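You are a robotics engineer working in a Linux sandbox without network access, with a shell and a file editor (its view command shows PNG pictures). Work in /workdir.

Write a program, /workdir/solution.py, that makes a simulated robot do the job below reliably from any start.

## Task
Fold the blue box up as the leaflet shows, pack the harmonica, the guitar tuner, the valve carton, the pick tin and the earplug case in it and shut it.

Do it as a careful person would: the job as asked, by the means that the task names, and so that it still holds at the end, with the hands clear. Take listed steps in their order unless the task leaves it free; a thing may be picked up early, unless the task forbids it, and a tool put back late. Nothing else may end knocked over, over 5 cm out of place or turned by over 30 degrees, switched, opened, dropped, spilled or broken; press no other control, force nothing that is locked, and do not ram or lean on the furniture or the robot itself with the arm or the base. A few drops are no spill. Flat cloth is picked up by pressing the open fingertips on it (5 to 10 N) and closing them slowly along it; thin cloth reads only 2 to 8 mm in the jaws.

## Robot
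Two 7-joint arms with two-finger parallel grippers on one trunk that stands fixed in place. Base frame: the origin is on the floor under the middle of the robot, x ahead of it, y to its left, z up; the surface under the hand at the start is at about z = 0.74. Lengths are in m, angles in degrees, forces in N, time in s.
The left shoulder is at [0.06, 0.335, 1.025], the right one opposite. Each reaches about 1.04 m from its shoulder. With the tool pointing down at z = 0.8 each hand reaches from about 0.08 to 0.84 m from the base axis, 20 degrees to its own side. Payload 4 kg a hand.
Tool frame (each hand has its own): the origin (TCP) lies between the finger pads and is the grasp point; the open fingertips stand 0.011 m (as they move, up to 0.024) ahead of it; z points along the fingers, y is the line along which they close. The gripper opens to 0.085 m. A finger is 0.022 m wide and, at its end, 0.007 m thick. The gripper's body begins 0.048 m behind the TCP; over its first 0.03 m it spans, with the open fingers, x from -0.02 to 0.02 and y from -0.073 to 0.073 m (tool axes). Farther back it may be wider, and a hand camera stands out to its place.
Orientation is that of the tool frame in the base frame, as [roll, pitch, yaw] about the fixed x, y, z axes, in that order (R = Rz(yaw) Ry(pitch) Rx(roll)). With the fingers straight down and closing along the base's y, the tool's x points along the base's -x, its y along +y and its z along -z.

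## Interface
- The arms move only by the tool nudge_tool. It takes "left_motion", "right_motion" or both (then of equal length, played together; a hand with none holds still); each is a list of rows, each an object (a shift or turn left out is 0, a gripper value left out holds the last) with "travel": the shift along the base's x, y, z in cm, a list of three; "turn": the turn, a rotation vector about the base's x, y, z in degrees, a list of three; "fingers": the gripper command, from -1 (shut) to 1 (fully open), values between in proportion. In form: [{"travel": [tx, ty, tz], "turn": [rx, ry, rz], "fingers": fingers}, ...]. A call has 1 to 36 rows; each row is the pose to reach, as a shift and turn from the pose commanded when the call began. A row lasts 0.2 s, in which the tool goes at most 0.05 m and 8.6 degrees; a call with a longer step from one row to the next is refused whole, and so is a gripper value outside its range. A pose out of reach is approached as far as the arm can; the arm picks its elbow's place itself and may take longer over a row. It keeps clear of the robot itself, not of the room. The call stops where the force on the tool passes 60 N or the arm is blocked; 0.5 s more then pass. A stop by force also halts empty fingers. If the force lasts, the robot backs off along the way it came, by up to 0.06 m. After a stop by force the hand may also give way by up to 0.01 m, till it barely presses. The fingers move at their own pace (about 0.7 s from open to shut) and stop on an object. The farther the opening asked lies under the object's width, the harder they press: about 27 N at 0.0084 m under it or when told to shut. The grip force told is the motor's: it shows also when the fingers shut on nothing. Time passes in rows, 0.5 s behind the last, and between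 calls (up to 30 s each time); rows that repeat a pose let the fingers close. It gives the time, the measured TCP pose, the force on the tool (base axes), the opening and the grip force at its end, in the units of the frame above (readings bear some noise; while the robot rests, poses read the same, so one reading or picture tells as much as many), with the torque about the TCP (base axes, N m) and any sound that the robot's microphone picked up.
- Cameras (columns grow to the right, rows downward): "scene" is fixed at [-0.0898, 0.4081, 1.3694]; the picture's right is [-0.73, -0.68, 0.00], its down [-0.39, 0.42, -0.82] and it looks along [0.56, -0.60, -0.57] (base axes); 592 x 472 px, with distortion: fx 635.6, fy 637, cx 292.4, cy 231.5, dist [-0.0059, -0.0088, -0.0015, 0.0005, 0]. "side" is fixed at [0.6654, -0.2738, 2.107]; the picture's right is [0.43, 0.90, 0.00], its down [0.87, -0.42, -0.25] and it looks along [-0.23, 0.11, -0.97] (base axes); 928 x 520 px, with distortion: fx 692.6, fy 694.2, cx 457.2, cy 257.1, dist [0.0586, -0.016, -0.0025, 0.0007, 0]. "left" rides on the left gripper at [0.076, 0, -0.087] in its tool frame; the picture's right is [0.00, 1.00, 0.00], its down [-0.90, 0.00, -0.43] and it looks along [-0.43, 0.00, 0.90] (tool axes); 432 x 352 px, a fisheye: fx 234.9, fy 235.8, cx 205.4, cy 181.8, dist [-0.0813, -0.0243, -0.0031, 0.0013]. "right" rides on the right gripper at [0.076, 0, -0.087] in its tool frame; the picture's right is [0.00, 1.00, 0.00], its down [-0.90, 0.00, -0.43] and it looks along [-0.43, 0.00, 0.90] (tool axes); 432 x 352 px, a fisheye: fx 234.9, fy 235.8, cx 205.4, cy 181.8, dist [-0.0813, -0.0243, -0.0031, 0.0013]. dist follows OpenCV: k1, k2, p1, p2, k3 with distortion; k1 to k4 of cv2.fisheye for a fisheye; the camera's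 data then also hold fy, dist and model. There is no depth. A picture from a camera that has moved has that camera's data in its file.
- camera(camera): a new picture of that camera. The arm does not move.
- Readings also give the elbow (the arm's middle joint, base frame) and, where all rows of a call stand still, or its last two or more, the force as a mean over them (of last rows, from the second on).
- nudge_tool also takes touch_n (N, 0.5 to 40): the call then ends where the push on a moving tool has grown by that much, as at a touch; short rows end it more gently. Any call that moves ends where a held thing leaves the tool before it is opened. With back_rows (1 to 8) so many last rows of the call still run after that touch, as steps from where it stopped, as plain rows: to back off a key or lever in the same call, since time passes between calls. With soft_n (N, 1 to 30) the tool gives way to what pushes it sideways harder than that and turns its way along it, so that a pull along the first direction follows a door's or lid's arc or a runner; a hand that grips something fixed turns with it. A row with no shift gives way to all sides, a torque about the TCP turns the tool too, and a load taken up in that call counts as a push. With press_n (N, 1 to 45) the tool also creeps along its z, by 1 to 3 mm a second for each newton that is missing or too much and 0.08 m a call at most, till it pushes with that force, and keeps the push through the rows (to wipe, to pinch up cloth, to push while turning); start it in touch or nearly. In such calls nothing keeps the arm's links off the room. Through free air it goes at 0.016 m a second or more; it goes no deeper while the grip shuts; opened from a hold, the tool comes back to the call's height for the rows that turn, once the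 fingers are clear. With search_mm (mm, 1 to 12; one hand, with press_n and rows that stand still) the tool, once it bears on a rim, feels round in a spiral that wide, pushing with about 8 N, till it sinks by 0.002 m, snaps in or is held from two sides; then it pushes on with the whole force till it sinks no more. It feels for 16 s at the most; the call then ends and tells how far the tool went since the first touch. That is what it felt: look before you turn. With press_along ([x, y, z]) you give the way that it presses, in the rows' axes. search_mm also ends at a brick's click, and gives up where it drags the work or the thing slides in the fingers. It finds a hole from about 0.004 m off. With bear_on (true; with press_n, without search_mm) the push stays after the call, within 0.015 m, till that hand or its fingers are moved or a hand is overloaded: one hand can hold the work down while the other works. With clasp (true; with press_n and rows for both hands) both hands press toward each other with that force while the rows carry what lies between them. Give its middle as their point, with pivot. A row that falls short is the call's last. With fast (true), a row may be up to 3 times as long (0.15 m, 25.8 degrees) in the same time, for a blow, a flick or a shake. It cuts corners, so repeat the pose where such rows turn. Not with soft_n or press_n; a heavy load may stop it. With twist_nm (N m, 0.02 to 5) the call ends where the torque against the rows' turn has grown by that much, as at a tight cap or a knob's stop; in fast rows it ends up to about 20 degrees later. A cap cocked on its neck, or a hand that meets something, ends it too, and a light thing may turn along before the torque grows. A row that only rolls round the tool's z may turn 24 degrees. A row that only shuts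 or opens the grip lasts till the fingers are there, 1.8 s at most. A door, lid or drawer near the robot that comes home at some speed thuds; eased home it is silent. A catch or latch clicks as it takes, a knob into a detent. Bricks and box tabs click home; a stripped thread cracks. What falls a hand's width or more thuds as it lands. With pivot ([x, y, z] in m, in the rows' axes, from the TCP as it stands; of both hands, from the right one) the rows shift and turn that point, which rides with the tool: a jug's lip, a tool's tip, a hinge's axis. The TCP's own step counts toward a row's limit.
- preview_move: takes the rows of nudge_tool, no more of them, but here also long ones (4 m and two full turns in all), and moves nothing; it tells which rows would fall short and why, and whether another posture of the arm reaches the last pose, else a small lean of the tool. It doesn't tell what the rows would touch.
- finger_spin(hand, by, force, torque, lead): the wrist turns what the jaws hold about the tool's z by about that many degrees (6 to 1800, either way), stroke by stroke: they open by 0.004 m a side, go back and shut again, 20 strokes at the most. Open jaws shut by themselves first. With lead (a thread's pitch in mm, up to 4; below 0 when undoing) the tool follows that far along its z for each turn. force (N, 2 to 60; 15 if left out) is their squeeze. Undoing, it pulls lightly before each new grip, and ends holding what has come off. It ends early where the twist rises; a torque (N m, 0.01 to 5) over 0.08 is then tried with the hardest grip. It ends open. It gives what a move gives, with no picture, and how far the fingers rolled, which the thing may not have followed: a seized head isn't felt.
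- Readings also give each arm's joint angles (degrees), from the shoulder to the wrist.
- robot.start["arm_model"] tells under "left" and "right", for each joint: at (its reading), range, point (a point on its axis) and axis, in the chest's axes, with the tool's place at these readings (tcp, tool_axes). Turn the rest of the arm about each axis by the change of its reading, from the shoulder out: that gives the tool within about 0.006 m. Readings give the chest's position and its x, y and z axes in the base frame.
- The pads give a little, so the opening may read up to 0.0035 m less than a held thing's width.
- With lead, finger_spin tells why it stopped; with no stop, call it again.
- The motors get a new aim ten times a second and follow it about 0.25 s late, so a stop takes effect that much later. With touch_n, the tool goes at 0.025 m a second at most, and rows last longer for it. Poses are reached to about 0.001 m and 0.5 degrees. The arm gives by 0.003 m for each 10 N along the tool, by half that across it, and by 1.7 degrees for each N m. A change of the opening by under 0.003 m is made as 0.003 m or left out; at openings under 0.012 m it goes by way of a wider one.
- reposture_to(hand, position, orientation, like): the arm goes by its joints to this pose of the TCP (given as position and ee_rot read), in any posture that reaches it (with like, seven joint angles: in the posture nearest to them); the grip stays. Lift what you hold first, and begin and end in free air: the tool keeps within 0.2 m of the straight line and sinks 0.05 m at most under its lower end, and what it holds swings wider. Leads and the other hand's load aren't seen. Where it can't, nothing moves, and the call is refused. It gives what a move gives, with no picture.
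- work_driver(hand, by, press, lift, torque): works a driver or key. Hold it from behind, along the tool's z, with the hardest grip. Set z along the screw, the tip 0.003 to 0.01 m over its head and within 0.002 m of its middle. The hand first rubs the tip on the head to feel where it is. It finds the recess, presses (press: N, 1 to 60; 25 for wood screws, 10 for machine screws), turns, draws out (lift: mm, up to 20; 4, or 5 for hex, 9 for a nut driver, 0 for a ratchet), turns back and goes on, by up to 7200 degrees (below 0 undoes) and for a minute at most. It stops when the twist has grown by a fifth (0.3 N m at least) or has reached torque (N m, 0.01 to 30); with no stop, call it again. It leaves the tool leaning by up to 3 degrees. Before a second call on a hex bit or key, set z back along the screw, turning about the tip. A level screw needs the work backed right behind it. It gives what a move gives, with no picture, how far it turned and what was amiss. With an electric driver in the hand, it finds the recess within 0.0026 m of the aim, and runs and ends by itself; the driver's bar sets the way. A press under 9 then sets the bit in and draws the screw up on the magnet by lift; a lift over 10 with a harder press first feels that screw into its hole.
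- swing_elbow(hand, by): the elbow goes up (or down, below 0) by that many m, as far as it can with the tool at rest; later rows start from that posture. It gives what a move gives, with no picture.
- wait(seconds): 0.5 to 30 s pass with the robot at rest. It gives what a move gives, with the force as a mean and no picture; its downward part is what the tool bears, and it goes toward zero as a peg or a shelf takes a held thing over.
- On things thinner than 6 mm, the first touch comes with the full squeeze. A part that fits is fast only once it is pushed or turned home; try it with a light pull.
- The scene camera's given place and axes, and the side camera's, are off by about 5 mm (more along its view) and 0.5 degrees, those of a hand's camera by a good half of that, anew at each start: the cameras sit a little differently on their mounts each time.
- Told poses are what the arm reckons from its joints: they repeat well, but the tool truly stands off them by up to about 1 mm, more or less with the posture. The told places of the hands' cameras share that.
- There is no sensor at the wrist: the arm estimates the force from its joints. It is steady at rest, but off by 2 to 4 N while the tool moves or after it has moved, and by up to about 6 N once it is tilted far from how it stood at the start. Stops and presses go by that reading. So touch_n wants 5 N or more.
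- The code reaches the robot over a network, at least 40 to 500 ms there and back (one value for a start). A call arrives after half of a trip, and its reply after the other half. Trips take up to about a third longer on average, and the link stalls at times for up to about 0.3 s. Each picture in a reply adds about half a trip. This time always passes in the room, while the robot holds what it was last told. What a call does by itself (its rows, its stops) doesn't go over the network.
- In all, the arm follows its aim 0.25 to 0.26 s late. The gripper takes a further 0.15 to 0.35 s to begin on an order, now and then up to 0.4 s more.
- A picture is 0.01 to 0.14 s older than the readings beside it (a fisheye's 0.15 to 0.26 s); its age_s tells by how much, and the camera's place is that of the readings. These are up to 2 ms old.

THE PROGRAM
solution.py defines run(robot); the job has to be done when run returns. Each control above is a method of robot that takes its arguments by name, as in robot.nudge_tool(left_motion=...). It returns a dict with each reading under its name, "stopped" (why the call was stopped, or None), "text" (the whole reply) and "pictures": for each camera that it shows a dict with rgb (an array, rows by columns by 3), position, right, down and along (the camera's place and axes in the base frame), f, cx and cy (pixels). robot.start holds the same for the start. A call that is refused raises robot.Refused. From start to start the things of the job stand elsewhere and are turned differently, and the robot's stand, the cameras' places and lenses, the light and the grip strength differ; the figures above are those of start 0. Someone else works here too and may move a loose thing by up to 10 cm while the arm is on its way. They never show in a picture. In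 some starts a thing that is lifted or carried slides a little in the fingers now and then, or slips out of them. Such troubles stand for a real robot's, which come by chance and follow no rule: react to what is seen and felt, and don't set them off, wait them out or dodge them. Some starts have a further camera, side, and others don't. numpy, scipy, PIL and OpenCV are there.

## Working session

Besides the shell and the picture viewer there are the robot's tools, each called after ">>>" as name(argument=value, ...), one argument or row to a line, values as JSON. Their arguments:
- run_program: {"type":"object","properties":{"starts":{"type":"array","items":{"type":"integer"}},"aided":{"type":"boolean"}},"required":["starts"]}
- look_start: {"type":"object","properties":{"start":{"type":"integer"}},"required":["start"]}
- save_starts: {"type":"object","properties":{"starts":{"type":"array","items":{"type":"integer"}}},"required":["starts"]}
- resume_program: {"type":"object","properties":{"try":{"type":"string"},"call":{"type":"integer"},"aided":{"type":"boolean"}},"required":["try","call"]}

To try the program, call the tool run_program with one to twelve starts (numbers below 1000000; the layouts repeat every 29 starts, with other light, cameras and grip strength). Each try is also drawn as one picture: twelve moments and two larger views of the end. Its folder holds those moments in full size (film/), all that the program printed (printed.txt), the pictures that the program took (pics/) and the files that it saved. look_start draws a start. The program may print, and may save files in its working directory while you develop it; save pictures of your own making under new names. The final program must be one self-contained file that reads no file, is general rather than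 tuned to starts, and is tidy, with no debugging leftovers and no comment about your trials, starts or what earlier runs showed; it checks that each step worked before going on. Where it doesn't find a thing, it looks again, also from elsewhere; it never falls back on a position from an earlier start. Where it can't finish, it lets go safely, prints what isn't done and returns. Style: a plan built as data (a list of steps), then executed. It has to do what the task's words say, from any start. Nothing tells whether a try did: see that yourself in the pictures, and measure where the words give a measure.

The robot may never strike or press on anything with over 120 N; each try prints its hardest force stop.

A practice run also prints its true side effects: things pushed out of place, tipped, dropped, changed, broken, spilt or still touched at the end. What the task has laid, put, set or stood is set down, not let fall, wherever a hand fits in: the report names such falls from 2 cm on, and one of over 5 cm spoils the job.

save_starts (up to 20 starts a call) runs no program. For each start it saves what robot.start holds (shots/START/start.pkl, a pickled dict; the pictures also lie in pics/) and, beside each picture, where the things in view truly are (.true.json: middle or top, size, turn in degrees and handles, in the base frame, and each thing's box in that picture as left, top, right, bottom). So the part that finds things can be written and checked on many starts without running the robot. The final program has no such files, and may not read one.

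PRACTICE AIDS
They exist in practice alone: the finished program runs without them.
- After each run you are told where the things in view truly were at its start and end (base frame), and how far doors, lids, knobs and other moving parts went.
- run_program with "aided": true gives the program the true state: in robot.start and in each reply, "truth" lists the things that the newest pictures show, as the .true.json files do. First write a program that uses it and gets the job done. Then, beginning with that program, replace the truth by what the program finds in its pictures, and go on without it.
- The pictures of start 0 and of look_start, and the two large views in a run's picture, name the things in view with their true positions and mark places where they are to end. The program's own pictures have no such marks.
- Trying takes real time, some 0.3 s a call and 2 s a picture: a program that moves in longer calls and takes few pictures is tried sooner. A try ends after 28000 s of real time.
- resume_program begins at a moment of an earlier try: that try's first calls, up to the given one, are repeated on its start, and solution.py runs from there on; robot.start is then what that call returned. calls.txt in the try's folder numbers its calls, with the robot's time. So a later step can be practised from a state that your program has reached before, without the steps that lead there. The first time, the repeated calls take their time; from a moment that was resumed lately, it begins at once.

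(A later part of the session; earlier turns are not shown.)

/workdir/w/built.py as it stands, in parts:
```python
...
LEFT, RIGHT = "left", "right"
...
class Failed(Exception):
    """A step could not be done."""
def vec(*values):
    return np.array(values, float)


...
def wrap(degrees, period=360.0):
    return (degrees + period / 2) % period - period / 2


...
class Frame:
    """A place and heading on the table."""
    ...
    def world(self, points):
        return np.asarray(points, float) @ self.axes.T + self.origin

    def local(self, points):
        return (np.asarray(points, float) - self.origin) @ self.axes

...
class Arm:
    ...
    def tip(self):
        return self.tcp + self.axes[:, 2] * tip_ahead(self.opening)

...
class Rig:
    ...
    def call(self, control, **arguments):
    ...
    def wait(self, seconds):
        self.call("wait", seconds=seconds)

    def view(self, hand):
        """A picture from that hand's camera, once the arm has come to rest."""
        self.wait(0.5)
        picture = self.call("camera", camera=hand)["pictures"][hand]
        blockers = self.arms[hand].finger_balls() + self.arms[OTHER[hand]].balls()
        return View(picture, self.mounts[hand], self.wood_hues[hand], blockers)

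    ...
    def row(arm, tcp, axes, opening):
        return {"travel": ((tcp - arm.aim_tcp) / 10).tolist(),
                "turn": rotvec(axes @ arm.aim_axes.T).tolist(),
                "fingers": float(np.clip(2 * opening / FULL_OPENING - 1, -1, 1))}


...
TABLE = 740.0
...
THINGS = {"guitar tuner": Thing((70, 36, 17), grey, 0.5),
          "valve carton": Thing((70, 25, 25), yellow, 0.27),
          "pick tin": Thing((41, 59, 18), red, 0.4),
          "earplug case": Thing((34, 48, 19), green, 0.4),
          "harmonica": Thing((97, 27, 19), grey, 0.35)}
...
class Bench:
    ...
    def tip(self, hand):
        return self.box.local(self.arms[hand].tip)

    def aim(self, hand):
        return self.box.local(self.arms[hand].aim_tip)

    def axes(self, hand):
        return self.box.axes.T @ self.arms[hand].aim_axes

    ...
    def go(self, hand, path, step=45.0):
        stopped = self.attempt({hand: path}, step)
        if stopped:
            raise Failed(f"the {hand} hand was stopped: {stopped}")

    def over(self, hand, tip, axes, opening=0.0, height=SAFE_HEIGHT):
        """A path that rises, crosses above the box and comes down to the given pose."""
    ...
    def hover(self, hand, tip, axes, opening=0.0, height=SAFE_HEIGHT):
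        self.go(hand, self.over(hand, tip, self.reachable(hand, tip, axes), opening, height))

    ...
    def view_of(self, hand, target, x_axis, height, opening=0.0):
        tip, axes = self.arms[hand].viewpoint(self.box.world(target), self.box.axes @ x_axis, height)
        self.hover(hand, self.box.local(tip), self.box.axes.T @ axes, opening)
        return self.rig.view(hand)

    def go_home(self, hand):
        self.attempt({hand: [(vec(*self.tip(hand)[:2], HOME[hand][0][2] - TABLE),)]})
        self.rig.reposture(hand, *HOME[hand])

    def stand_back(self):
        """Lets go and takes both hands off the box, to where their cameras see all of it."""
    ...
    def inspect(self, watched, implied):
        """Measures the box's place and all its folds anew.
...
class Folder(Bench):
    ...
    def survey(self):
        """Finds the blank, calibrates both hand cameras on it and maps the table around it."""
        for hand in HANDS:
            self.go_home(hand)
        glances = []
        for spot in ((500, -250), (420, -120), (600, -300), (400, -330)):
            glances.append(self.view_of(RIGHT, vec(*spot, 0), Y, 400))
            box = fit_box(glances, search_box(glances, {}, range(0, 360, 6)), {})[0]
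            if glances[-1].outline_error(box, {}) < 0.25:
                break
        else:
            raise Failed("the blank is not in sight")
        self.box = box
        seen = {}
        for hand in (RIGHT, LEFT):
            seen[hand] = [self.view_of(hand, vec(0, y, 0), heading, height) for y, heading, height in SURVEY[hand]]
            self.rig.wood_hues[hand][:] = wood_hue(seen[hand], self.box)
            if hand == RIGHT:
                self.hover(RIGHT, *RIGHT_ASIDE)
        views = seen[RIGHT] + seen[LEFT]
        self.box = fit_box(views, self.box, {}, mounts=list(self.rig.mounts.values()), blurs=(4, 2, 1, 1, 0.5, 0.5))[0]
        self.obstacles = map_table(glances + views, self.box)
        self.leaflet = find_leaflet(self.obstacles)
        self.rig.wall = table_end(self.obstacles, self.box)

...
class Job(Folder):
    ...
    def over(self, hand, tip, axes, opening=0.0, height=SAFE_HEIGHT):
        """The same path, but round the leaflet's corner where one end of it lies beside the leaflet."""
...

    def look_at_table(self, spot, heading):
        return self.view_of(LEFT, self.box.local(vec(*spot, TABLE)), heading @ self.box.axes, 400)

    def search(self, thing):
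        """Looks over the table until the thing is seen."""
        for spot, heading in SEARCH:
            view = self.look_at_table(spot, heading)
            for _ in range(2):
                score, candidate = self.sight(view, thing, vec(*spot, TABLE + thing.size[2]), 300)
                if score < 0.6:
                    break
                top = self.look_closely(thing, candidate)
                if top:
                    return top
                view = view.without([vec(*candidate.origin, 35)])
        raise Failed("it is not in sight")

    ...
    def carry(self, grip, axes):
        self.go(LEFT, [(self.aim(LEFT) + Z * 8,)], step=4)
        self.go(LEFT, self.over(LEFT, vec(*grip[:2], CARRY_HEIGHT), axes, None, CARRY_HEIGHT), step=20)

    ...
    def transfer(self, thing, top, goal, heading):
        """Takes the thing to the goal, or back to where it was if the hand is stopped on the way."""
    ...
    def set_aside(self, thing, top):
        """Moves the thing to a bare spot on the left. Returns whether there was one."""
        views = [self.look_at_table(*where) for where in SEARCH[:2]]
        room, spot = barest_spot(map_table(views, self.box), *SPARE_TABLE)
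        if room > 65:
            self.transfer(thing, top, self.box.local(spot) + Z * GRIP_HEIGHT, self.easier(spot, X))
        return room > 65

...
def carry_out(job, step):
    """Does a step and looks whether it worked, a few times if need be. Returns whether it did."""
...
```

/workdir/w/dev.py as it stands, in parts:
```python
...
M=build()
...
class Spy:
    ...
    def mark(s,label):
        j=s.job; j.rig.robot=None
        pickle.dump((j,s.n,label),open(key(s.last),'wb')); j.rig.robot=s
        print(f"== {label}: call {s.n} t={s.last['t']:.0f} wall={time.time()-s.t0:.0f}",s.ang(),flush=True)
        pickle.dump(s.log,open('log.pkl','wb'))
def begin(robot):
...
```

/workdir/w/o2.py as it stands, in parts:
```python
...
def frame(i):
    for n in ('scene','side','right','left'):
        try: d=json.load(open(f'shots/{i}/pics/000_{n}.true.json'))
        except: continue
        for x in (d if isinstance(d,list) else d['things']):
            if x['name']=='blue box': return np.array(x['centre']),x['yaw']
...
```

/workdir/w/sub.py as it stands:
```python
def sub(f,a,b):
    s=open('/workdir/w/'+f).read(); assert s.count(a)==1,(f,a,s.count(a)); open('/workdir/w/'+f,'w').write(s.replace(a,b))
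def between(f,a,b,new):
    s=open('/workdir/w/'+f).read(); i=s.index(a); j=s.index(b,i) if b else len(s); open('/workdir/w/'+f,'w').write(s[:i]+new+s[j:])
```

>>> run_program(
  starts=[314,343],
)

```text
start 314: the program ran to its end; ended at 1497 s after 641 calls; force stops 0; side effects: none; picture: runs/088_start314/film.png
truly, at the start (base frame, m): blue box middle [0.558, -0.347, 0.741], turned 166.0 degrees; harmonica middle [0.445, -0.094, 0.749], turned 64.0 degrees; blue box inside top [0.558, -0.349, 0.743], turned 166.0 degrees; guitar tuner middle [0.681, -0.041, 0.748], turned -62.0 degrees; valve carton middle [0.569, 0.078, 0.752], turned 134.0 degrees; pick tin middle [0.744, 0.072, 0.749], turned 3.0 degrees; earplug case middle [0.456, 0.049, 0.749], turned -134.0 degrees; blue box back wall middle [0.531, -0.452, 0.741], turned to -0.0 degrees (shut 90.0, open 0.0); folded orange t-shirt middle [0.513, 0.391, 0.771], turned -89.0 degrees; blue box right back ear middle [0.412, -0.421, 0.741], turned to 0.0 degrees (shut 90.0, open 0.0); blue box right side middle [0.439, -0.317, 0.741], turned to 0.0 degrees (shut 90.0, open 0.0); folded orange t-shirt middle [0.523, 0.395, 0.75], turned -91.0 degrees; blue box lid middle [0.506, -0.552, 0.741], turned to 0.0 degrees (shut 90.0, open 0.0); blue box left back ear middle [0.651, -0.482, 0.741], turned to 0.0 degrees (shut 90.0, open 0.0); blue box front wall middle [0.585, -0.242, 0.741], turned to -0.0 degrees (shut 90.0, open 0.0); blue box left side middle [0.677, -0.378, 0.741], turned to 0.0 degrees (shut 90.0, open 0.0)
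truly, at the end (base frame, m): blue box middle [0.469, -0.154, 0.741], turned -177.0 degrees; harmonica middle [0.473, -0.205, 0.752], turned -176.0 degrees; blue box inside top [0.47, -0.156, 0.743], turned -177.0 degrees; guitar tuner middle [0.492, -0.136, 0.751], turned -87.0 degrees; valve carton middle [0.445, -0.139, 0.755], turned 93.0 degrees; pick tin middle [0.41, -0.158, 0.752], turned 93.0 degrees; earplug case middle [0.532, -0.15, 0.752], turned -86.0 degrees; blue box wall top middle [0.465, -0.076, 0.794], turned to 90.8 degrees (shut 90.0, open 0.0); blue box front wall middle [0.465, -0.073, 0.768], turned to 89.5 degrees (shut 90.0, open 0.0); blue box inner wall middle [0.465, -0.079, 0.768], turned to 89.7 degrees (shut 90.0, open 0.0); blue box lid middle [0.47, -0.161, 0.793], turned to 93.2 degrees (shut 90.0, open 0.0); blue box lid flap middle [0.465, -0.084, 0.77], turned to 85.2 degrees (shut 90.0, open 0.0); blue box right front ear middle [0.398, -0.08, 0.768], turned to 89.6 degrees (shut 90.0, open 0.0); blue box left front ear middle [0.532, -0.072, 0.768], turned to 89.6 degrees (shut 90.0, open 0.0); blue box back wall middle [0.474, -0.237, 0.768], turned to 87.7 degrees (shut 90.0, open 0.0); blue box right back ear middle [0.407, -0.237, 0.768], turned to 89.5 degrees (shut 90.0, open 0.0)
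truly, parts that move: blue box back wall turns from 90 (shut) to 0 (open) degrees: -0 at the start, -0.8 to 90.4 on the way, 87.7 at the end; blue box right back ear turns from 90 (shut) to 0 (open) degrees: 0 at the start, -27.2 to 147.2 on the way, 89.5 at the end; blue box right side turns from 90 (shut) to 0 (open) degrees: 0 at the start, 0 to 146 on the way, 89.6 at the end; blue box lid turns from 90 (shut) to 0 (open) degrees: 0 at the start, -0.2 to 93.2 on the way, 93.2 at the end; blue box left back ear turns from 90 (shut) to 0 (open) degrees: 0 at the start, -27.5 to 147.5 on the way, 89.5 at the end; blue box front wall turns from 90 (shut) to 0 (open) degrees: -0 at the start, -0.2 to 90.6 on the way, 89.5 at the end; blue box left side turns from 90 (shut) to 0 (open) degrees: 0 at the start, 0 to 146.1 on the way, 89.6 at the end; blue box right lid wing turns from 90 (shut) to 0 (open) degrees: 0 at the start, 0 to 162.8 on the way, 96.9 at the end
find the blank and clear a space for it: the right hand was stopped: out of reach
find the blank and clear a space for it: the right hand was stopped: out of reach
The box is folded, packed and shut.

start 343: the program ran to its end; ended at 1439 s after 619 calls; force stops 0; side effects: none; picture: runs/088_start343/film.png
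truly, at the start (base frame, m): blue box middle [0.558, -0.347, 0.741], turned 166.0 degrees; harmonica middle [0.445, -0.094, 0.749], turned 64.0 degrees; blue box inside top [0.557, -0.349, 0.743], turned 166.0 degrees; guitar tuner middle [0.681, -0.041, 0.748], turned -62.0 degrees; valve carton middle [0.569, 0.078, 0.752], turned 134.0 degrees; pick tin middle [0.744, 0.072, 0.749], turned 3.0 degrees; earplug case middle [0.456, 0.049, 0.749], turned -135.0 degrees; blue box back wall middle [0.531, -0.452, 0.741], turned to -0.0 degrees (shut 90.0, open 0.0); blue box right side middle [0.439, -0.317, 0.741], turned to 0.0 degrees (shut 90.0, open 0.0); blue box right back ear middle [0.412, -0.421, 0.741], turned to 0.0 degrees (shut 90.0, open 0.0); blue box front wall middle [0.585, -0.242, 0.741], turned to -0.0 degrees (shut 90.0, open 0.0); blue box right front ear middle [0.465, -0.213, 0.741], turned to -0.0 degrees (shut 90.0, open 0.0); blue box left side middle [0.677, -0.378, 0.741], turned to 0.0 degrees (shut 90.0, open 0.0); blue box lid middle [0.505, -0.552, 0.741], turned to 0.0 degrees (shut 90.0, open 0.0); blue box wall top middle [0.592, -0.213, 0.741], turned to -0.0 degrees (shut 90.0, open 0.0); blue box left back ear middle [0.65, -0.482, 0.741], turned to 0.0 degrees (shut 90.0, open 0.0)
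truly, at the end (base frame, m): blue box middle [0.471, -0.152, 0.741], turned -178.0 degrees; harmonica middle [0.472, -0.201, 0.752], turned -178.0 degrees; blue box inside top [0.471, -0.154, 0.743], turned -178.0 degrees; guitar tuner middle [0.494, -0.133, 0.751], turned -89.0 degrees; valve carton middle [0.446, -0.136, 0.755], turned 92.0 degrees; pick tin middle [0.412, -0.152, 0.752], turned 91.0 degrees; earplug case middle [0.533, -0.147, 0.752], turned -89.0 degrees; blue box wall top middle [0.468, -0.074, 0.795], turned to 90.4 degrees (shut 90.0, open 0.0); blue box front wall middle [0.468, -0.071, 0.768], turned to 89.5 degrees (shut 90.0, open 0.0); blue box inner wall middle [0.468, -0.077, 0.768], turned to 90.1 degrees (shut 90.0, open 0.0); blue box lid flap middle [0.468, -0.082, 0.77], turned to 85.3 degrees (shut 90.0, open 0.0); blue box lid middle [0.471, -0.159, 0.793], turned to 93.2 degrees (shut 90.0, open 0.0); blue box left front ear middle [0.535, -0.072, 0.768], turned to 89.6 degrees (shut 90.0, open 0.0); blue box back wall middle [0.473, -0.235, 0.768], turned to 87.7 degrees (shut 90.0, open 0.0); blue box right back ear middle [0.406, -0.233, 0.768], turned to 89.5 degrees (shut 90.0, open 0.0); blue box left back ear middle [0.541, -0.228, 0.768], turned to 89.5 degrees (shut 90.0, open 0.0)
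truly, parts that move: blue box back wall turns from 90 (shut) to 0 (open) degrees: -0 at the start, -0.6 to 90.4 on the way, 87.7 at the end; blue box right side turns from 90 (shut) to 0 (open) degrees: 0 at the start, 0 to 144.4 on the way, 89.6 at the end; blue box right back ear turns from 90 (shut) to 0 (open) degrees: 0 at the start, -22.7 to 148.5 on the way, 89.5 at the end; blue box front wall turns from 90 (shut) to 0 (open) degrees: -0 at the start, -0.2 to 90.5 on the way, 89.5 at the end; blue box right front ear turns from 90 (shut) to 0 (open) degrees: -0 at the start, -22.8 to 147 on the way, 89.6 at the end; blue box left side turns from 90 (shut) to 0 (open) degrees: 0 at the start, 0 to 146 on the way, 89.6 at the end; blue box lid turns from 90 (shut) to 0 (open) degrees: 0 at the start, -0.2 to 93.2 on the way, 93.2 at the end; blue box wall top turns from 90 (shut) to 0 (open) degrees: -0 at the start, -0.2 to 95 on the way, 90.4 at the end
The box is folded, packed and shut.
```

```bash
cd /workdir; head -215 runs/088_start314/calls.txt | awk '{printf "%s:%s(%s) ",$1,substr($4,1,4),int($2)}'; echo; ls runs/088_start314/pics | grep png | head -70 | tr '\n' ' '; echo; head -150 runs/088_start343/calls.txt | awk '{printf "%s:%s(%s) ",$1,substr($4,1,4),int($2)}'
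```

```text
1:nudg(1) 2:repo(6) 3:nudg(7) 4:repo(18) 5:nudg(19) 6:wait(20) 7:came(20) 8:nudg(27) 9:wait(28) 10:came(29) 11:nudg(32) 12:swin(34) 13:nudg(35) 14:swin(36) 15:nudg(38) 16:swin(39) 17:nudg(41) 18:swin(42) 19:nudg(44) 20:wait(45) 21:came(45) 22:nudg(48) 23:wait(50) 24:came(50) 25:nudg(53) 26:wait(54) 27:came(54) 28:nudg(57) 29:nudg(61) 30:wait(62) 31:came(62) 32:nudg(66) 33:wait(67) 34:came(67) 35:nudg(73) 36:wait(74) 37:came(74) 38:nudg(77) 39:wait(78) 40:came(78) 41:nudg(90) 42:wait(91) 43:came(92) 44:nudg(96) 45:wait(97) 46:came(97) 47:nudg(100) 48:wait(101) 49:came(101) 50:nudg(106) 51:wait(107) 52:came(107) 53:nudg(110) 54:wait(111) 55:came(111) 56:nudg(115) 57:wait(117) 58:came(117) 59:nudg(120) 60:wait(121) 61:came(121) 62:nudg(125) 63:wait(126) 64:came(126) 65:nudg(129) 66:wait(130) 67:came(130) 68:nudg(135) 69:wait(136) 70:came(136) 71:nudg(150) 72:wait(151) 73:came(151) 74:nudg(157) 75:wait(158) 76:came(158) 77:nudg(165) 78:wait(166) 79:came(166) 80:nudg(169) 81:nudg(171) 82:nudg(174) 83:nudg(175) 84:nudg(180) 85:nudg(182) 86:nudg(184) 87:nudg(186) 88:nudg(187) 89:nudg(189) 90:repo(194) 91:nudg(195) 92:repo(199) 93:nudg(205) 94:wait(206) 95:came(206) 96:nudg(209) 97:nudg(212) 98:nudg(213) 99:nudg(214) 100:repo(221) 101:nudg(225) 102:wait(226) 103:came(226) 104:wait(227) 105:came(227) 106:nudg(229) 107:repo(234) 108:nudg(235) 109:repo(239) 110:nudg(244) 111:wait(245) 112:came(245) 113:nudg(249) 114:nudg(252) 115:nudg(253) 116:nudg(254) 117:repo(260) 118:nudg(264) 119:wait(265) 120:came(265) 121:wait(266) 122:came(266) 123:nudg(268) 124:repo(273) 125:nudg(274) 126:repo(279) 127:nudg(284) 128:wait(285) 129:came(285) 130:nudg(294) 131:nudg(297) 132:wait(298) 133:came(298) 134:nudg(306) 135:wait(307) 136:came(307) 137:nudg(310) 138:wait(311) 139:came(312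) 140:nudg(315) 141:wait(316) 142:came(316) 143:nudg(319) 144:nudg(323) 145:wait(324) 146:came(324) 147:nudg(327) 148:wait(328) 149:came(328) 150:nudg(334) 151:wait(335) 152:came(335) 153:nudg(339) 154:wait(340) 155:came(340) 156:nudg(350) 157:nudg(352) 158:wait(353) 159:came(353) 160:wait(354) 161:came(354) 162:nudg(357) 163:nudg(363) 164:nudg(365) 165:nudg(366) 166:nudg(367) 167:nudg(371) 168:nudg(372) 169:nudg(373) 170:nudg(375) 171:nudg(379) 172:nudg(381) 173:nudg(383) 174:wait(409) 175:nudg(410) 176:nudg(416) 177:nudg(419) 178:wait(420) 179:came(420) 180:wait(421) 181:came(421) 182:nudg(428) 183:nudg(430) 184:nudg(434) 185:nudg(436) 186:nudg(439) 187:nudg(442) 188:wait(443) 189:came(444) 190:wait(445) 191:came(445) 192:nudg(452) 193:nudg(454) 194:nudg(456) 195:nudg(457) 196:nudg(458) 197:nudg(462) 198:nudg(463) 199:nudg(464) 200:nudg(465) 201:nudg(468) 202:nudg(471) 203:nudg(473) 204:wait(499) 205:nudg(500) 206:nudg(503) 207:nudg(509) 208:wait(510) 209:came(510) 210:wait(511) 211:came(512) 212:nudg(518) 213:nudg(520) 214:nudg(522) 215:nudg(523) 
000_left.png 000_right.png 000_scene.png 000_side.png 009_right.png 013_right.png 027_right.png 031_right.png 034_right.png 040_left.png 043_left.png 047_left.png 051_left.png 055_left.png 059_left.png 063_left.png 066_left.png 070_left.png 074_left.png 077_left.png 081_left.png 084_left.png 088_left.png 092_left.png 096_left.png 099_left.png 119_right.png 128_left.png 130_right.png 138_right.png 148_left.png 150_right.png 158_right.png 163_right.png 166_right.png 170_right.png 173_right.png 177_left.png 181_left.png 184_left.png 187_left.png 192_left.png 194_right.png 214_left.png 216_right.png 225_left.png 227_right.png 247_left.png 249_right.png 258_left.png 260_right.png 271_left.png 273_right.png 284_left.png 286_right.png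 297_left.png 299_right.png 310_left.png 312_right.png 316_left.png 318_right.png 328_left.png 330_right.png 339_left.png 341_right.png 364_left.png 366_right.png 380_left.png 382_right.png 391_left.png 
1:nudg(1) 2:repo(6) 3:nudg(6) 4:repo(18) 5:nudg(20) 6:wait(21) 7:came(21) 8:nudg(28) 9:wait(29) 10:came(29) 11:nudg(33) 12:swin(34) 13:nudg(36) 14:swin(37) 15:nudg(39) 16:swin(40) 17:nudg(41) 18:swin(43) 19:nudg(45) 20:wait(46) 21:came(46) 22:nudg(49) 23:wait(50) 24:came(50) 25:nudg(54) 26:wait(55) 27:came(55) 28:nudg(58) 29:nudg(61) 30:wait(62) 31:came(63) 32:nudg(66) 33:wait(67) 34:came(67) 35:nudg(73) 36:wait(74) 37:came(74) 38:nudg(78) 39:wait(79) 40:came(79) 41:nudg(90) 42:wait(91) 43:came(91) 44:nudg(96) 45:wait(97) 46:came(97) 47:nudg(100) 48:wait(101) 49:came(101) 50:nudg(106) 51:wait(107) 52:came(107) 53:nudg(110) 54:wait(111) 55:came(111) 56:nudg(115) 57:wait(116) 58:came(116) 59:nudg(120) 60:wait(121) 61:came(121) 62:nudg(125) 63:wait(126) 64:came(126) 65:nudg(129) 66:wait(130) 67:came(130) 68:nudg(134) 69:wait(135) 70:came(136) 71:nudg(150) 72:wait(151) 73:came(151) 74:nudg(157) 75:wait(158) 76:came(158) 77:nudg(165) 78:wait(166) 79:came(166) 80:nudg(168) 81:nudg(170) 82:nudg(172) 83:nudg(173) 84:nudg(178) 85:nudg(180) 86:nudg(182) 87:nudg(183) 88:nudg(185) 89:nudg(187) 90:repo(192) 91:nudg(193) 92:repo(197) 93:nudg(202) 94:wait(203) 95:came(204) 96:nudg(212) 97:nudg(215) 98:wait(216) 99:came(216) 100:nudg(224) 101:wait(225) 102:came(225) 103:nudg(229) 104:wait(230) 105:came(230) 106:nudg(233) 107:wait(234) 108:came(234) 109:nudg(237) 110:nudg(241) 111:wait(242) 112:came(242) 113:nudg(246) 114:wait(247) 115:came(247) 116:nudg(253) 117:wait(254) 118:came(254) 119:nudg(257) 120:wait(259) 121:came(259) 122:nudg(269) 123:nudg(271) 124:wait(272) 125:came(273) 126:wait(274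) 127:came(274) 128:nudg(277) 129:nudg(283) 130:nudg(285) 131:nudg(286) 132:nudg(286) 133:nudg(290) 134:nudg(292) 135:nudg(293) 136:nudg(294) 137:nudg(298) 138:nudg(299) 139:nudg(301) 140:nudg(303) 141:wait(329) 142:nudg(330) 143:nudg(336) 144:nudg(339) 145:wait(340) 146:came(340) 147:wait(341) 148:came(341) 149:nudg(347) 150:nudg(350) 
```

```bash
cd /workdir/w; python - <<'E'
from sub import sub
sub('m6_pack.py','''    def look_at_table(self, spot, heading):
        return self.view_of(LEFT, self.box.local(vec(*spot, TABLE)), heading @ self.box.axes, 400)

''','')
sub('m6_pack.py','view = self.look_at_table(spot, heading)','view = self.view_of_table(LEFT, spot, heading)')
sub('m6_pack.py','[self.look_at_table(*where) for','[self.view_of_table(LEFT, *where) for')
sub('m4_job.py','''    def go_home(self, hand):''','''    def view_of_table(self, hand, spot, x_axis):
        """A wide view of the table. The spot and the tool's heading are given in the base frame."""
        return self.view_of(hand, self.box.local(vec(*spot, TABLE)), x_axis @ self.box.axes, 400)

    def go_home(self, hand):''')
sub('m5_fold.py','glances.append(self.view_of(RIGHT, vec(*spot, 0), Y, 400))','glances.append(self.view_of_table(RIGHT, spot, Y))')
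E
python -c "import dev"; awk 'length>120' built.py; cp built.py ../solution.py; cp built.py sol_089.py; grep -n "SEARCH" built.py; for r in 239 241 243 242; do echo; grep -n "" ../runs/087_start$r/calls.txt | sed -n '395,460p' | awk '{printf "%s(%s) ",substr($4,1,4),int($2)}'; done
```

```text
1327:SEARCH = (((480, 90), -Y), ((480, 250), Y), ((640, 150), X), ((340, 170), -Y), ((500, -60), Y), ((480, 300), -Y),
1385:        for spot, heading in SEARCH:
1520:        views = [self.view_of_table(LEFT, *where) for where in SEARCH[:2]]

wait(958) came(958) nudg(962) wait(963) came(963) nudg(965) wait(966) came(966) nudg(969) nudg(971) nudg(973) nudg(974) nudg(978) nudg(979) nudg(982) nudg(983) nudg(985) nudg(989) nudg(991) wait(992) came(992) wait(993) came(994) nudg(1003) nudg(1007) wait(1008) came(1008) nudg(1012) wait(1013) came(1013) nudg(1015) wait(1017) came(1017) nudg(1019) nudg(1020) nudg(1023) nudg(1024) nudg(1029) nudg(1030) nudg(1033) nudg(1034) nudg(1036) nudg(1039) nudg(1041) wait(1042) came(1042) wait(1043) came(1044) nudg(1053) nudg(1057) wait(1058) came(1058) nudg(1062) wait(1063) came(1063) nudg(1066) wait(1067) came(1067) nudg(1069) nudg(1071) nudg(1073) nudg(1074) nudg(1079) nudg(1080) nudg(1083) nudg(1085) 
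nudg(962) nudg(964) nudg(966) nudg(969) wait(970) came(970) wait(971) came(971) nudg(978) nudg(982) wait(983) came(983) nudg(988) wait(989) came(990) nudg(992) wait(993) came(993) nudg(996) nudg(998) nudg(1000) nudg(1001) nudg(1005) nudg(1006) nudg(1008) nudg(1010) nudg(1012) nudg(1015) nudg(1018) wait(1019) came(1019) wait(1020) came(1020) nudg(1029) nudg(1033) wait(1034) came(1035) nudg(1040) wait(1041) came(1041) nudg(1043) wait(1044) came(1045) nudg(1046) nudg(1048) nudg(1050) nudg(1051) nudg(1056) nudg(1057) nudg(1059) nudg(1061) nudg(1063) nudg(1065) nudg(1067) wait(1069) came(1069) wait(1070) came(1070) nudg(1079) nudg(1083) wait(1084) came(1085) nudg(1090) wait(1091) came(1091) nudg(1094) 
came(938) wait(939) came(940) nudg(946) nudg(949) wait(950) came(951) nudg(955) wait(956) came(956) nudg(959) wait(960) came(960) nudg(962) nudg(964) nudg(966) nudg(968) nudg(973) nudg(974) nudg(976) nudg(978) nudg(979) nudg(983) nudg(985) wait(986) came(986) wait(987) came(987) nudg(997) nudg(1000) wait(1001) came(1001) nudg(1008) wait(1009) came(1009) nudg(1011) wait(1012) came(1012) nudg(1014) nudg(1016) nudg(1018) nudg(1019) nudg(1025) nudg(1026) nudg(1028) nudg(1030) nudg(1031) nudg(1034) nudg(1036) wait(1037) came(1037) wait(1038) came(1039) nudg(1048) nudg(1051) wait(1052) came(1052) nudg(1057) wait(1058) came(1059) nudg(1061) wait(1062) came(1062) nudg(1064) nudg(1065) nudg(1068) 
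wait(1010) came(1010) nudg(1012) nudg(1014) nudg(1016) nudg(1017) nudg(1023) nudg(1025) nudg(1027) nudg(1029) nudg(1031) nudg(1034) nudg(1037) wait(1038) came(1038) wait(1039) came(1039) nudg(1050) nudg(1054) wait(1055) came(1055) nudg(1060) wait(1061) came(1061) nudg(1064) wait(1065) came(1065) nudg(1067) nudg(1069) nudg(1071) nudg(1072) nudg(1077) nudg(1079) nudg(1082) wait(1083) came(1083) wait(1084) came(1084) nudg(1091) nudg(1095) wait(1096) came(1096) nudg(1102) wait(1103) came(1103) nudg(1107) nudg(1111) nudg(1112) nudg(1114) nudg(1117) wait(1119) came(1119) nudg(1121) wait(1122) came(1123) nudg(1124) nudg(1126) nudg(1128) nudg(1130) nudg(1134) nudg(1135) nudg(1137) nudg(1139) nudg(1141) nudg(1143) nudg(1146) 
```

```bash
cd /workdir/w; cat hooks.py; cat cl.sh; cat sm.sh sp.sh | head -40; ls ../runs | sed 's/_start.*//' | uniq -c | tr '\n' ' '; grep -l "drop" ../runs/*/log.txt | tr '\n' ' '
```

```text
import pickle,numpy as np
from dev import M
def upgrade(run):
    def hook(s,j,log):
        if not hasattr(j.rig,'wood_hues'):
            woods,F,ob=pickle.load(open('/workdir/w/surveys.pkl','rb'))[run]
            j.rig.wood_hues,j.leaflet,j.obstacles=woods,F,ob
        for a in j.arms.values(): a.other_upper_arm=a.shoulder*(1,-1,1)+M.X*70
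        j.handled=set(j.packed); j.inspect({}, {})
    return hook
def drops(points,first=None):
    """lets the thing go once, at the given box point, on its first carry"""
    def hook(s,j,log):
        if first: first(s,j,log)
        carry=M.Job.carry; pack=M.Job.pack; todo=dict(points); now=[None]
        for st in M.PLAN:
            if st.packs:
                def act(job,name):
                    now[0]=name
                    try: pack(job,name)
                    finally: pass
                st.action=act
        def dropping(self,grip,axes):
            p=todo.pop(now[0],None)
            if p is None: return carry(self,grip,axes)
            carry(self,M.vec(p[0],p[1],0),M.turn(M.Z,p[2])@axes)
            self.go(M.LEFT,[(None,None,self.arms[M.LEFT].opening+10)]*4); log('!! dropped at',p)
            raise M.Failed('dropped on purpose')
        M.Job.carry=dropping
        lies=M.Job.is_packed
        def logged(self,name):
            r=lies(self,name); t=s.T[name]; log('## lies',r,'yaw',round(M.wrap(t['yaw']-self.box.yaw)),'tilt',t['tilt']); return r
        M.Job.is_packed=logged
    return hook
#!/bin/bash
# compact log of the newest run (or $1), lines $2
d=${1:-$(ls /workdir/runs | tail -1)}; cat /workdir/runs/$d/log.txt | sed -E 's/ ([lr][bf]e|[lr]s)=(8[0-9]|9[0-3])//g; s, (ns|fs|fbe|nbe|ffe|nfe)(8[0-9]|9[0-5])/(8[0-9]|9[0-3]),,g; s/ +/ /g; s/\[ /[/g' | grep -v -E '^[0-9]+ (box|R\[(9|10|11)\.|L\[(9|10|11)\.)' | cut -c1-150 | head -${2:-40}
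#!/bin/bash
# summary of a run: sm.sh NNN [from-step]
for d in /workdir/runs/$1_start*; do echo "=== $d"; sed -n "/^-- ${2:-0} /,\$p" $d/log.txt | grep -E '^(##|--|!!|Trace|[A-Za-z]*Error)' | awk '/^--/{printf "%s%s:", (n++?"\n":""), $2; next}{printf " %s", $0} END{print ""}' | sed 's/## //g' | sed -E 's, (ns|fs|fbe|nbe|ffe|nfe|fw|wt|iw)(8[3-9]|9[0-5])/(8[4-9]|9[0-3]),,g; s, out,,g' | cut -c1-${3:-260}; done
#!/bin/bash
./sm.sh $1 ${2:-22} ${3:-2500} | sed -E 's/box\([^)]*\) err\([^)]*\) [0-9.]+ [0-9.]+ (ffe.. nfe.. )?fwg[^ ]* nw[^ ]* flap[45][^ ]* bw[^ ]* lid[^ ]*/|/g; s/\[ +/[/g; s/ +/ /g'
      1 003       1 004       1 005       1 006       1 007       1 008       1 009       1 010       1 011       1 012       1 013       1 014       1 015       1 016       1 017       1 018       1 019       1 020       1 021       1 022       1 023       1 024       1 025       1 026       1 027       1 028       1 029       1 030       1 031       1 032       1 033       1 034       1 035       1 036       1 037       1 038       1 039       1 040       1 041       1 042       4 043       1 044       8 045       2 046       2 047       3 048       1 049       3 050       1 051       1 052       1 053       1 054       1 055       8 056       1 057      12 058       1 059       1 060       1 061       1 062      12 063       1 064       6 065       1 066       1 067       1 068       1 069       1 070       1 071       1 072      12 073       5 074       1 075       1 076       6 077       1 078       2 079       1 080       1 081       2 082      12 083      12 084       1 085       1 086      12 087       2 088 ../runs/059_start96/log.txt ../runs/060_start96/log.txt ../runs/061_start96/log.txt ../runs/062_start91/log.txt 
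```

```bash
cd /workdir/w; grep -H "^== 21" ../runs/0[678]*/log.txt | cut -c1-90 | tail -20; cat > tort.py <<'E'
"""drops things at random rows of the carry and logs how they land and whether the program recovers"""
import sys,traceback; sys.path.insert(0,'/workdir/w')
from dev import *
import dev
def run(robot,seed=0,rounds=3,late=0.0):
    out=open('log.txt','w')
    def log(*a,**k): k.pop('flush',0); print(*a,file=out,flush=True,**k)
    dev.print=log; M.print=log
    s,j,label=begin(robot); s.verbose=False; rng=np.random.default_rng(seed)
    j.inspect({},{})
    def true(n):
        t=s.T[n]; return f"{j.box.local(np.array(t['centre'])*1000).round().astype(int)} yaw{M.wrap(t['yaw']-j.box.yaw,180):.0f} tilt{t['tilt']:.0f}"
    todo=[False]; carry=M.Job.carry; now=[None]; homes={}
    def dropping(self,grip,axes):
        if not todo[0]: return carry(self,grip,axes)
        todo[0]=False; homes.setdefault(now[0],(self.tip(M.LEFT),self.axes(M.LEFT)))
        self.go(M.LEFT,[(self.aim(M.LEFT)+M.Z*8,)],step=4)
        path=self.over(M.LEFT,M.vec(*grip[:2],M.CARRY_HEIGHT),axes,None,M.CARRY_HEIGHT)
        rows=self.rig.rows(M.LEFT,[(self.box.world(w[0]),self.box.axes@w[1] if len(w)>1 else None) for w in path],20.)
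        k=int(rng.uniform(max(2,late*len(rows)),len(rows))); a=self.arms[M.LEFT]; w=a.opening+8
        rows=[(t,x,o if i<k else w) for i,(t,x,o) in enumerate(rows[:k+3])][:36]
        self.rig.call('nudge_tool',left_motion=[self.rig.row(a,*r) for r in rows]); a.aim_tcp,a.aim_axes,a.aim_opening=a.tcp,a.axes,w
        self.rig.wait(1); self.rig.view(M.LEFT); log('!! dropped',now[0],'row',k,'call',s.n,true(now[0]))
        v,j.views=j.views,[]; s.mark(('drop',now[0])); j.views=v
        raise M.Failed('on purpose')
    M.Job.carry=dropping
    sight=M.Job.sight
    def sighted(self,view,thing,around,reach):
        sc,f=sight(self,view,thing,around,reach)
        if reach!=100: log(f'## see{reach} {sc:.2f}',thing.size,self.box.local(f.origin)[:2].round().astype(int))
        return sc,f
    M.Job.sight=sighted
    lost=set()
    try:
        for r in range(rounds):
            for st in M.PLAN:
                if not st.packs or st.packs in lost: continue
                now[0]=n=st.packs; todo[0]=True; log('--',r,n)
                ok=M.carry_out(j,st); log('!! ->','ok' if ok else 'LOST',true(n),'box',j.box.origin[:2],'call',s.n)
                if not ok: lost.add(n)
            if r==rounds-1 or len(lost)>1: break
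            for n in list(M.PLACES)[::-1]:
                if n in lost: continue
                thing=M.THINGS[n]; j.packed.pop(n,None); j.handled.discard(n); j.hover(M.RIGHT,*M.RIGHT_ASIDE,height=160)
                t=s.T[n]; top=M.Frame(np.array(t['centre'])*1000+M.Z*thing.size[2]/2,t['yaw']+(90 if thing.size[0]<thing.size[1] else 0))
                for _ in range(3):
                    try: j.transfer(thing,top,M.vec(*homes[n][0][:2],M.GRIP_HEIGHT),homes[n][1][:,0]); break
                    except M.Failed as e: log('!! unpack',n,e); j.stand_back(); j.hover(M.RIGHT,*M.RIGHT_ASIDE,height=160); top=j.search(thing)
            j.inspect({},{})
    except Exception: log('!!',traceback.format_exc())
E
cat > tt.sh <<'E'
#!/bin/bash
cat > /workdir/solution.py <<EOT
import sys; sys.path.insert(0,'/workdir/w')
import tort
def run(robot): tort.run(robot,$1)
EOT
E
chmod +x tt.sh; ./tt.sh "seed=1,rounds=4"
```

```text
../runs/063_start51/log.txt:== 21: call 363 t=827 wall=878 bw=38 fw=90 lbe=86 llw=97 lf=46
../runs/063_start54/log.txt:== 21: call 400 t=962 wall=1061 bw=38 fw=90 lbe=88 llw=96 lf=4
../runs/063_start57/log.txt:== 21: call 354 t=887 wall=962 bw=38 fw=90 lbe=87 llw=97 lf=46
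../runs/063_start74/log.txt:== 21: call 360 t=889 wall=990 bw=38 fw=90 lbe=88 llw=97 lf=45
../runs/063_start76/log.txt:== 21: call 388 t=1020 wall=1053 bw=38 fw=90 lbe=86 llw=96 lf=
../runs/063_start77/log.txt:== 21: call 386 t=932 wall=967 bw=38 fw=90 lbe=87 llw=97 lf=45
../runs/065_start31/log.txt:== 21: call 357 t=837 wall=877 bw=38 fw=90 lbe=86 llw=98 lf=46
../runs/065_start33/log.txt:== 21: call 354 t=830 wall=892 bw=38 fw=90 lbe=86 llw=97 lf=45
../runs/065_start37/log.txt:== 21: call 378 t=925 wall=1041 fw=90 iw=87 lfe=90 llw=97 lf=4
../runs/065_start43/log.txt:== 21: call 367 t=896 wall=932 bw=38 fw=90 lbe=87 llw=97 lf=45
../runs/065_start78/log.txt:== 21: call 365 t=999 wall=991 bw=39 fw=90 lbe=88 llw=97 lf=46
../runs/065_start84/log.txt:== 21: call 372 t=871 wall=868 bw=38 fw=90 lbe=87 llw=98 lf=46
../runs/066_start54/log.txt:== 21: call 387 t=909 wall=275 bw=39 fw=90 lbe=88 llw=98 lf=46
../runs/067_start76/log.txt:== 21: call 348 t=896 wall=210 bw=39 fw=90 lbe=86 llw=99 lf=46
../runs/068_start77/log.txt:== 21: call 357 t=857 wall=179 bw=39 fw=90 lbe=87 llw=98 lf=46
../runs/077_start207/log.txt:== 21: call 348 t=867 wall=1929 bw=38 fw=90 lbe=88 llw=98 lf=
../runs/077_start209/log.txt:== 21: call 351 t=976 wall=2191 bw=38 fw=90 lbe=88 llw=99 lf=
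../runs/077_start212/log.txt:== 21: call 351 t=849 wall=1994 bw=38 fw=90 lbe=87 llw=98 lf=
../runs/077_start213/log.txt:== 21: call 357 t=905 wall=1980 bw=37 fw=90 lbe=87 llw=98 lf=
../runs/077_start214/log.txt:== 21: call 353 t=866 wall=2018 bw=38 fw=90 lbe=87 llw=98 lf=
```

>>> resume_program(
  try="077_start212",
  call=351,
  aided=true,
)

```text
start 212: the program ran to its end; ended at 1925 s after 517 calls; force stops 0; side effects: guitar tuner was dropped, not set down; harmonica was dropped, not set down; valve carton was dropped, not set down; earplug case was dropped, not set down; harmonica was let fall 6 cm into its place; guitar tuner was let fall 5 cm into its place; picture: runs/089_start212/film.png
truly, at the start (base frame, m): blue box middle [0.423, -0.178, 0.741], turned 154.0 degrees; harmonica middle [0.334, 0.234, 0.749], turned 53.0 degrees; blue box inside top [0.422, -0.179, 0.743], turned 154.0 degrees; guitar tuner middle [0.436, 0.252, 0.748], turned 101.0 degrees; valve carton middle [0.459, 0.087, 0.752], turned 12.0 degrees; pick tin middle [0.557, 0.087, 0.749], turned -94.0 degrees; earplug case middle [0.513, 0.181, 0.749], turned 91.0 degrees; orange t-shirt middle [0.665, 0.445, 0.778], its own corners (two of the hem, then the upper outer ends) [[0.653, 0.426, 0.745], [0.662, 0.477, 0.746], [0.635, 0.533, 0.745], [0.726, 0.395, 0.745]], the middle of its top edge [0.658, 0.47, 0.813], 18% lying open; blue box left side middle [0.534, -0.231, 0.741], turned to 0.0 degrees (shut 90.0, open 0.0); blue box left front ear middle [0.58, -0.134, 0.741], turned to -0.0 degrees (shut 90.0, open 0.0); folded orange t-shirt middle [0.413, 0.49, 0.771], turned -89.0 degrees; blue box front wall middle [0.47, -0.08, 0.741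], turned to -0.0 degrees (shut 90.0, open 0.0); card tray middle [0.665, 0.455, 0.762], turned -90.0 degrees; blue box wall top middle [0.483, -0.053, 0.741], turned to -0.0 degrees (shut 90.0, open 0.0); folded orange t-shirt middle [0.423, 0.495, 0.75], turned -91.0 degrees; blue box left back ear middle [0.488, -0.328, 0.741], turned to 0.0 degrees (shut 90.0, open 0.0)
truly, at the end (base frame, m): blue box middle [0.47, -0.175, 0.741], turned -179.0 degrees; harmonica middle [0.4, 0.063, 0.754], turned 47.0 degrees; blue box inside top [0.47, -0.176, 0.743], turned -179.0 degrees; guitar tuner middle [0.477, 0.027, 0.758], turned 83.0 degrees; valve carton middle [0.447, -0.157, 0.755], turned -89.0 degrees; pick tin middle [0.409, -0.173, 0.752], turned -88.0 degrees; earplug case middle [0.533, -0.17, 0.752], turned 92.0 degrees; blue box wall top middle [0.468, -0.096, 0.794], turned to 92.1 degrees (shut 90.0, open 0.0); blue box lid flap middle [0.475, -0.423, 0.888], turned to 46.0 degrees (shut 90.0, open 0.0); blue box right lid wing middle [0.385, -0.352, 0.838], turned to 99.7 degrees (shut 90.0, open 0.0); blue box front wall middle [0.468, -0.093, 0.768], turned to 89.5 degrees (shut 90.0, open 0.0); blue box lid middle [0.474, -0.359, 0.82], turned to -0.2 degrees (shut 90.0, open 0.0); blue box left lid wing middle [0.563, -0.348, 0.838], turned to 97.8 degrees (shut 90.0, open 0.0); blue box inner wall middle [0.468, -0.1, 0.768], turned to 87.1 degrees (shut 90.0, open 0.0); blue box right front ear middle [0.401, -0.098, 0.768], turned to 89.6 degrees (shut 90.0, open 0.0); blue box left front ear middle [0.535, -0.095, 0.768], turned to 89.6 degrees (shut 90.0, open 0.0)
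truly, parts that move: blue box left side turns from 90 (shut) to 0 (open) degrees: 0 at the start, 0 to 146.6 on the way, 89.7 at the end; blue box left front ear turns from 90 (shut) to 0 (open) degrees: -0 at the start, -27.9 to 146.4 on the way, 89.6 at the end; blue box front wall turns from 90 (shut) to 0 (open) degrees: -0 at the start, -0.2 to 90.5 on the way, 89.5 at the end; blue box wall top turns from 90 (shut) to 0 (open) degrees: -0 at the start, -0.2 to 95 on the way, 92.1 at the end; blue box left back ear turns from 90 (shut) to 0 (open) degrees: 0 at the start, -27.9 to 147.6 on the way, 87.2 at the end; blue box inner wall turns from 90 (shut) to 0 (open) degrees: -0 at the start, -0 to 154.9 on the way, 87.1 at the end; blue box back wall turns from 90 (shut) to 0 (open) degrees: -0 at the start, -0.3 to 82.6 on the way, 37.4 at the end; blue box right side turns from 90 (shut) to 0 (open) degrees: 0 at the start, 0 to 146.9 on the way, 89.7 at the end
```

```bash
cd /workdir/runs; d=$(ls | tail -1); echo $d; grep -E '^(!!|pack|Trace|  File|[A-Za-z]*Error)' $d/log.txt | cut -c1-130 | grep -v "on purpose; it is not"
```

```text
089_start212
!! dropped guitar tuner row 14 call 378 [ -11 -202   18] yaw82 tilt90
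pack the guitar tuner: it is not in sight; it is not seen in its place
pack the guitar tuner: it is not in sight; it is not seen in its place
pack the guitar tuner: it is not in sight; it is not seen in its place
pack the guitar tuner: it is not in sight; it is not seen in its place
pack the guitar tuner: it is not in sight; it is not seen in its place
!! -> LOST [ -11 -203   18] yaw82 tilt90 box [ 469.5 -175. ] call 548
!! dropped valve carton row 20 call 566 [ 22 -17  15] yaw86 tilt0
!! -> ok [ 22 -18  15] yaw90 tilt0 box [ 469.6 -175. ] call 591
!! dropped pick tin row 4 call 609 [ -55 -244    9] yaw75 tilt0
!! -> ok [60 -3 12] yaw-89 tilt0 box [ 469.5 -174.9] call 646
!! dropped earplug case row 21 call 664 [-64   0  12] yaw90 tilt0
!! -> ok [-64  -4  12] yaw-89 tilt0 box [ 469.2 -175.1] call 689
!! dropped harmonica row 11 call 707 [  64 -240   14] yaw46 tilt90
pack the harmonica: it is not in sight; it is not seen in its place
pack the harmonica: it is not in sight; it is not seen in its place
pack the harmonica: it is not in sight; it is not seen in its place
pack the harmonica: it is not in sight; it is not seen in its place
pack the harmonica: it is not in sight; it is not seen in its place
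!! -> LOST [  64 -239   14] yaw46 tilt90 box [ 469.2 -174.8] call 868
```

```bash
cd /workdir/runs/089_start212; grep -E '^(## see|!! dropped)' log.txt | sed -n '1,22p' | cut -c1-70 | tr '\n' ';'; echo;  grep -E '^(## see|!! dropped)' log.txt | sed -n '/dropped harmonica/,$p' | head -22 | cut -c1-70 | tr '\n' ';'; echo; ls pics | grep png | head -40 | tr '\n' ' '; echo; ls pics | grep png | tail -24 | tr '\n' ' '; grep -c . calls.txt; sed -n '378,400p' calls.txt | awk '{printf "%s:%s ",$1,substr($4,1,4)}'; grep "^==" log.txt
```

```text
## see300 0.37 [70. 36. 17.] [  21 -420];## see300 1.85 [70. 36. 17.] [  24 -429];## see120 1.83 [70. 36. 17.] [  24 -427];## see120 1.81 [70. 36. 17.] [  24 -427];!! dropped guitar tuner row 14 call 378 [ -11 -202   18] yaw82 tilt90;## see300 0.32 [70. 36. 17.] [  18 -188];## see300 0.18 [70. 36. 17.] [  21 -405];## see300 0.54 [70. 36. 17.] [  -2 -198];## see300 0.43 [70. 36. 17.] [ 138 -401];## see300 0.28 [70. 36. 17.] [   0 -202];## see300 0.27 [70. 36. 17.] [   2 -348];## see300 0.28 [70. 36. 17.] [-62  88];## see300 0.24 [70. 36. 17.] [ -13 -206];## see300 0.30 [70. 36. 17.] [ 256 -159];## see300 0.17 [70. 36. 17.] [  35 -428];## see300 0.58 [70. 36. 17.] [  -8 -195];## see300 0.43 [70. 36. 17.] [ 138 -402];## see300 0.29 [70. 36. 17.] [  21 -184];## see300 0.24 [70. 36. 17.] [  13 -526];## see300 0.22 [70. 36. 17.] [-63  88];## see300 0.26 [70. 36. 17.] [ -14 -205];## see300 0.32 [70. 36. 17.] [  18 -186];
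!! dropped harmonica row 11 call 707 [  64 -240   14] yaw46 tilt90;## see300 0.47 [97. 27. 19.] [  -5 -191];## see300 0.31 [97. 27. 19.] [  55 -244];## see300 0.40 [97. 27. 19.] [   1 -211];## see300 0.20 [97. 27. 19.] [ 145 -236];## see300 0.51 [97. 27. 19.] [  -3 -191];## see300 0.37 [97. 27. 19.] [  16 -528];## see300 0.35 [97. 27. 19.] [-373 -163];## see300 0.38 [97. 27. 19.] [ 52 -19];## see300 0.48 [97. 27. 19.] [  -5 -191];## see300 0.32 [97. 27. 19.] [  56 -244];## see300 0.35 [97. 27. 19.] [  -1 -212];## see300 0.32 [97. 27. 19.] [ 127 -235];## see300 0.50 [97. 27. 19.] [ 26 -24];## see300 0.33 [97. 27. 19.] [  13 -529];## see300 0.34 [97. 27. 19.] [-371 -165];## see300 0.38 [97. 27. 19.] [ 52 -19];## see300 0.47 [97. 27. 19.] [  -5 -191];## see300 0.31 [97. 27. 19.] [  55 -245];## see300 0.37 [97. 27. 19.] [  -3 -212];## see300 0.23 [97. 27. 19.] [ 285 -103];## see300 0.48 [97. 27. 19.] [  -3 -192];
399_right.png 403_left.png 405_right.png 409_left.png 412_left.png 415_left.png 418_left.png 427_left.png 431_left.png 433_right.png 437_left.png 440_left.png 443_left.png 446_left.png 450_left.png 453_left.png 456_left.png 459_left.png 463_left.png 465_right.png 469_left.png 472_left.png 476_left.png 479_left.png 482_left.png 485_left.png 488_left.png 491_left.png 495_left.png 497_right.png 502_left.png 505_left.png 508_left.png 511_left.png 514_left.png 517_left.png 520_left.png 523_left.png 528_left.png 530_right.png 
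858_left.png 861_left.png 865_left.png 867_right.png 872_left.png 875_left.png 878_left.png 881_left.png 884_left.png 887_left.png 890_left.png 893_left.png 897_left.png 899_right.png 903_left.png 906_left.png 909_left.png 913_left.png 916_left.png 919_left.png 922_left.png 925_left.png 929_left.png 931_right.png 868
378:came 379:nudg 380:nudg 381:wait 382:came 383:wait 384:came 385:nudg 386:nudg 387:wait 388:came 389:nudg 390:wait 391:came 392:nudg 393:wait 394:came 395:nudg 396:wait 397:came 398:nudg 399:wait 400:came == ('drop', 'guitar tuner'): call 378 t=898 wall=51 fw=90 iw=87 lfe=90 ls=90 lf=46 rfe=90 rlw=100 wt=92
== ('drop', 'valve carton'): call 566 t=1299 wall=506 fw=90 iw=87 lfe=90 ls=90 lf=46 rbe=87 rfe=90 rs=90 wt=92
== ('drop', 'pick tin'): call 609 t=1378 wall=591 fw=90 iw=87 lfe=90 llw=98 lf=46 rfe=90 rlw=100 wt=92
== ('drop', 'earplug case'): call 664 t=1473 wall=670 bw=37 fw=90 iw=87 lbe=87 lfe=90 ls=90 lf=46 rfe=90 wt=92
== ('drop', 'harmonica'): call 707 t=1552 wall=733 fw=90 iw=87 lfe=90 llw=98 lf=46 rfe=90 rlw=100 wt=92
```

```bash
cd /workdir/runs/089_start212/pics; python - <<'E'
from PIL import Image
fs=['427_left','437_left','443_left','903_left','909_left','916_left']
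W=Image.new('RGB',(432*3,352*2))
for k,f in enumerate(fs): W.paste(Image.open(f+'.png'),(432*(k%3),352*(k//3)))
W.save('/workdir/w/a.png')
E
```

```text
(no output)
```

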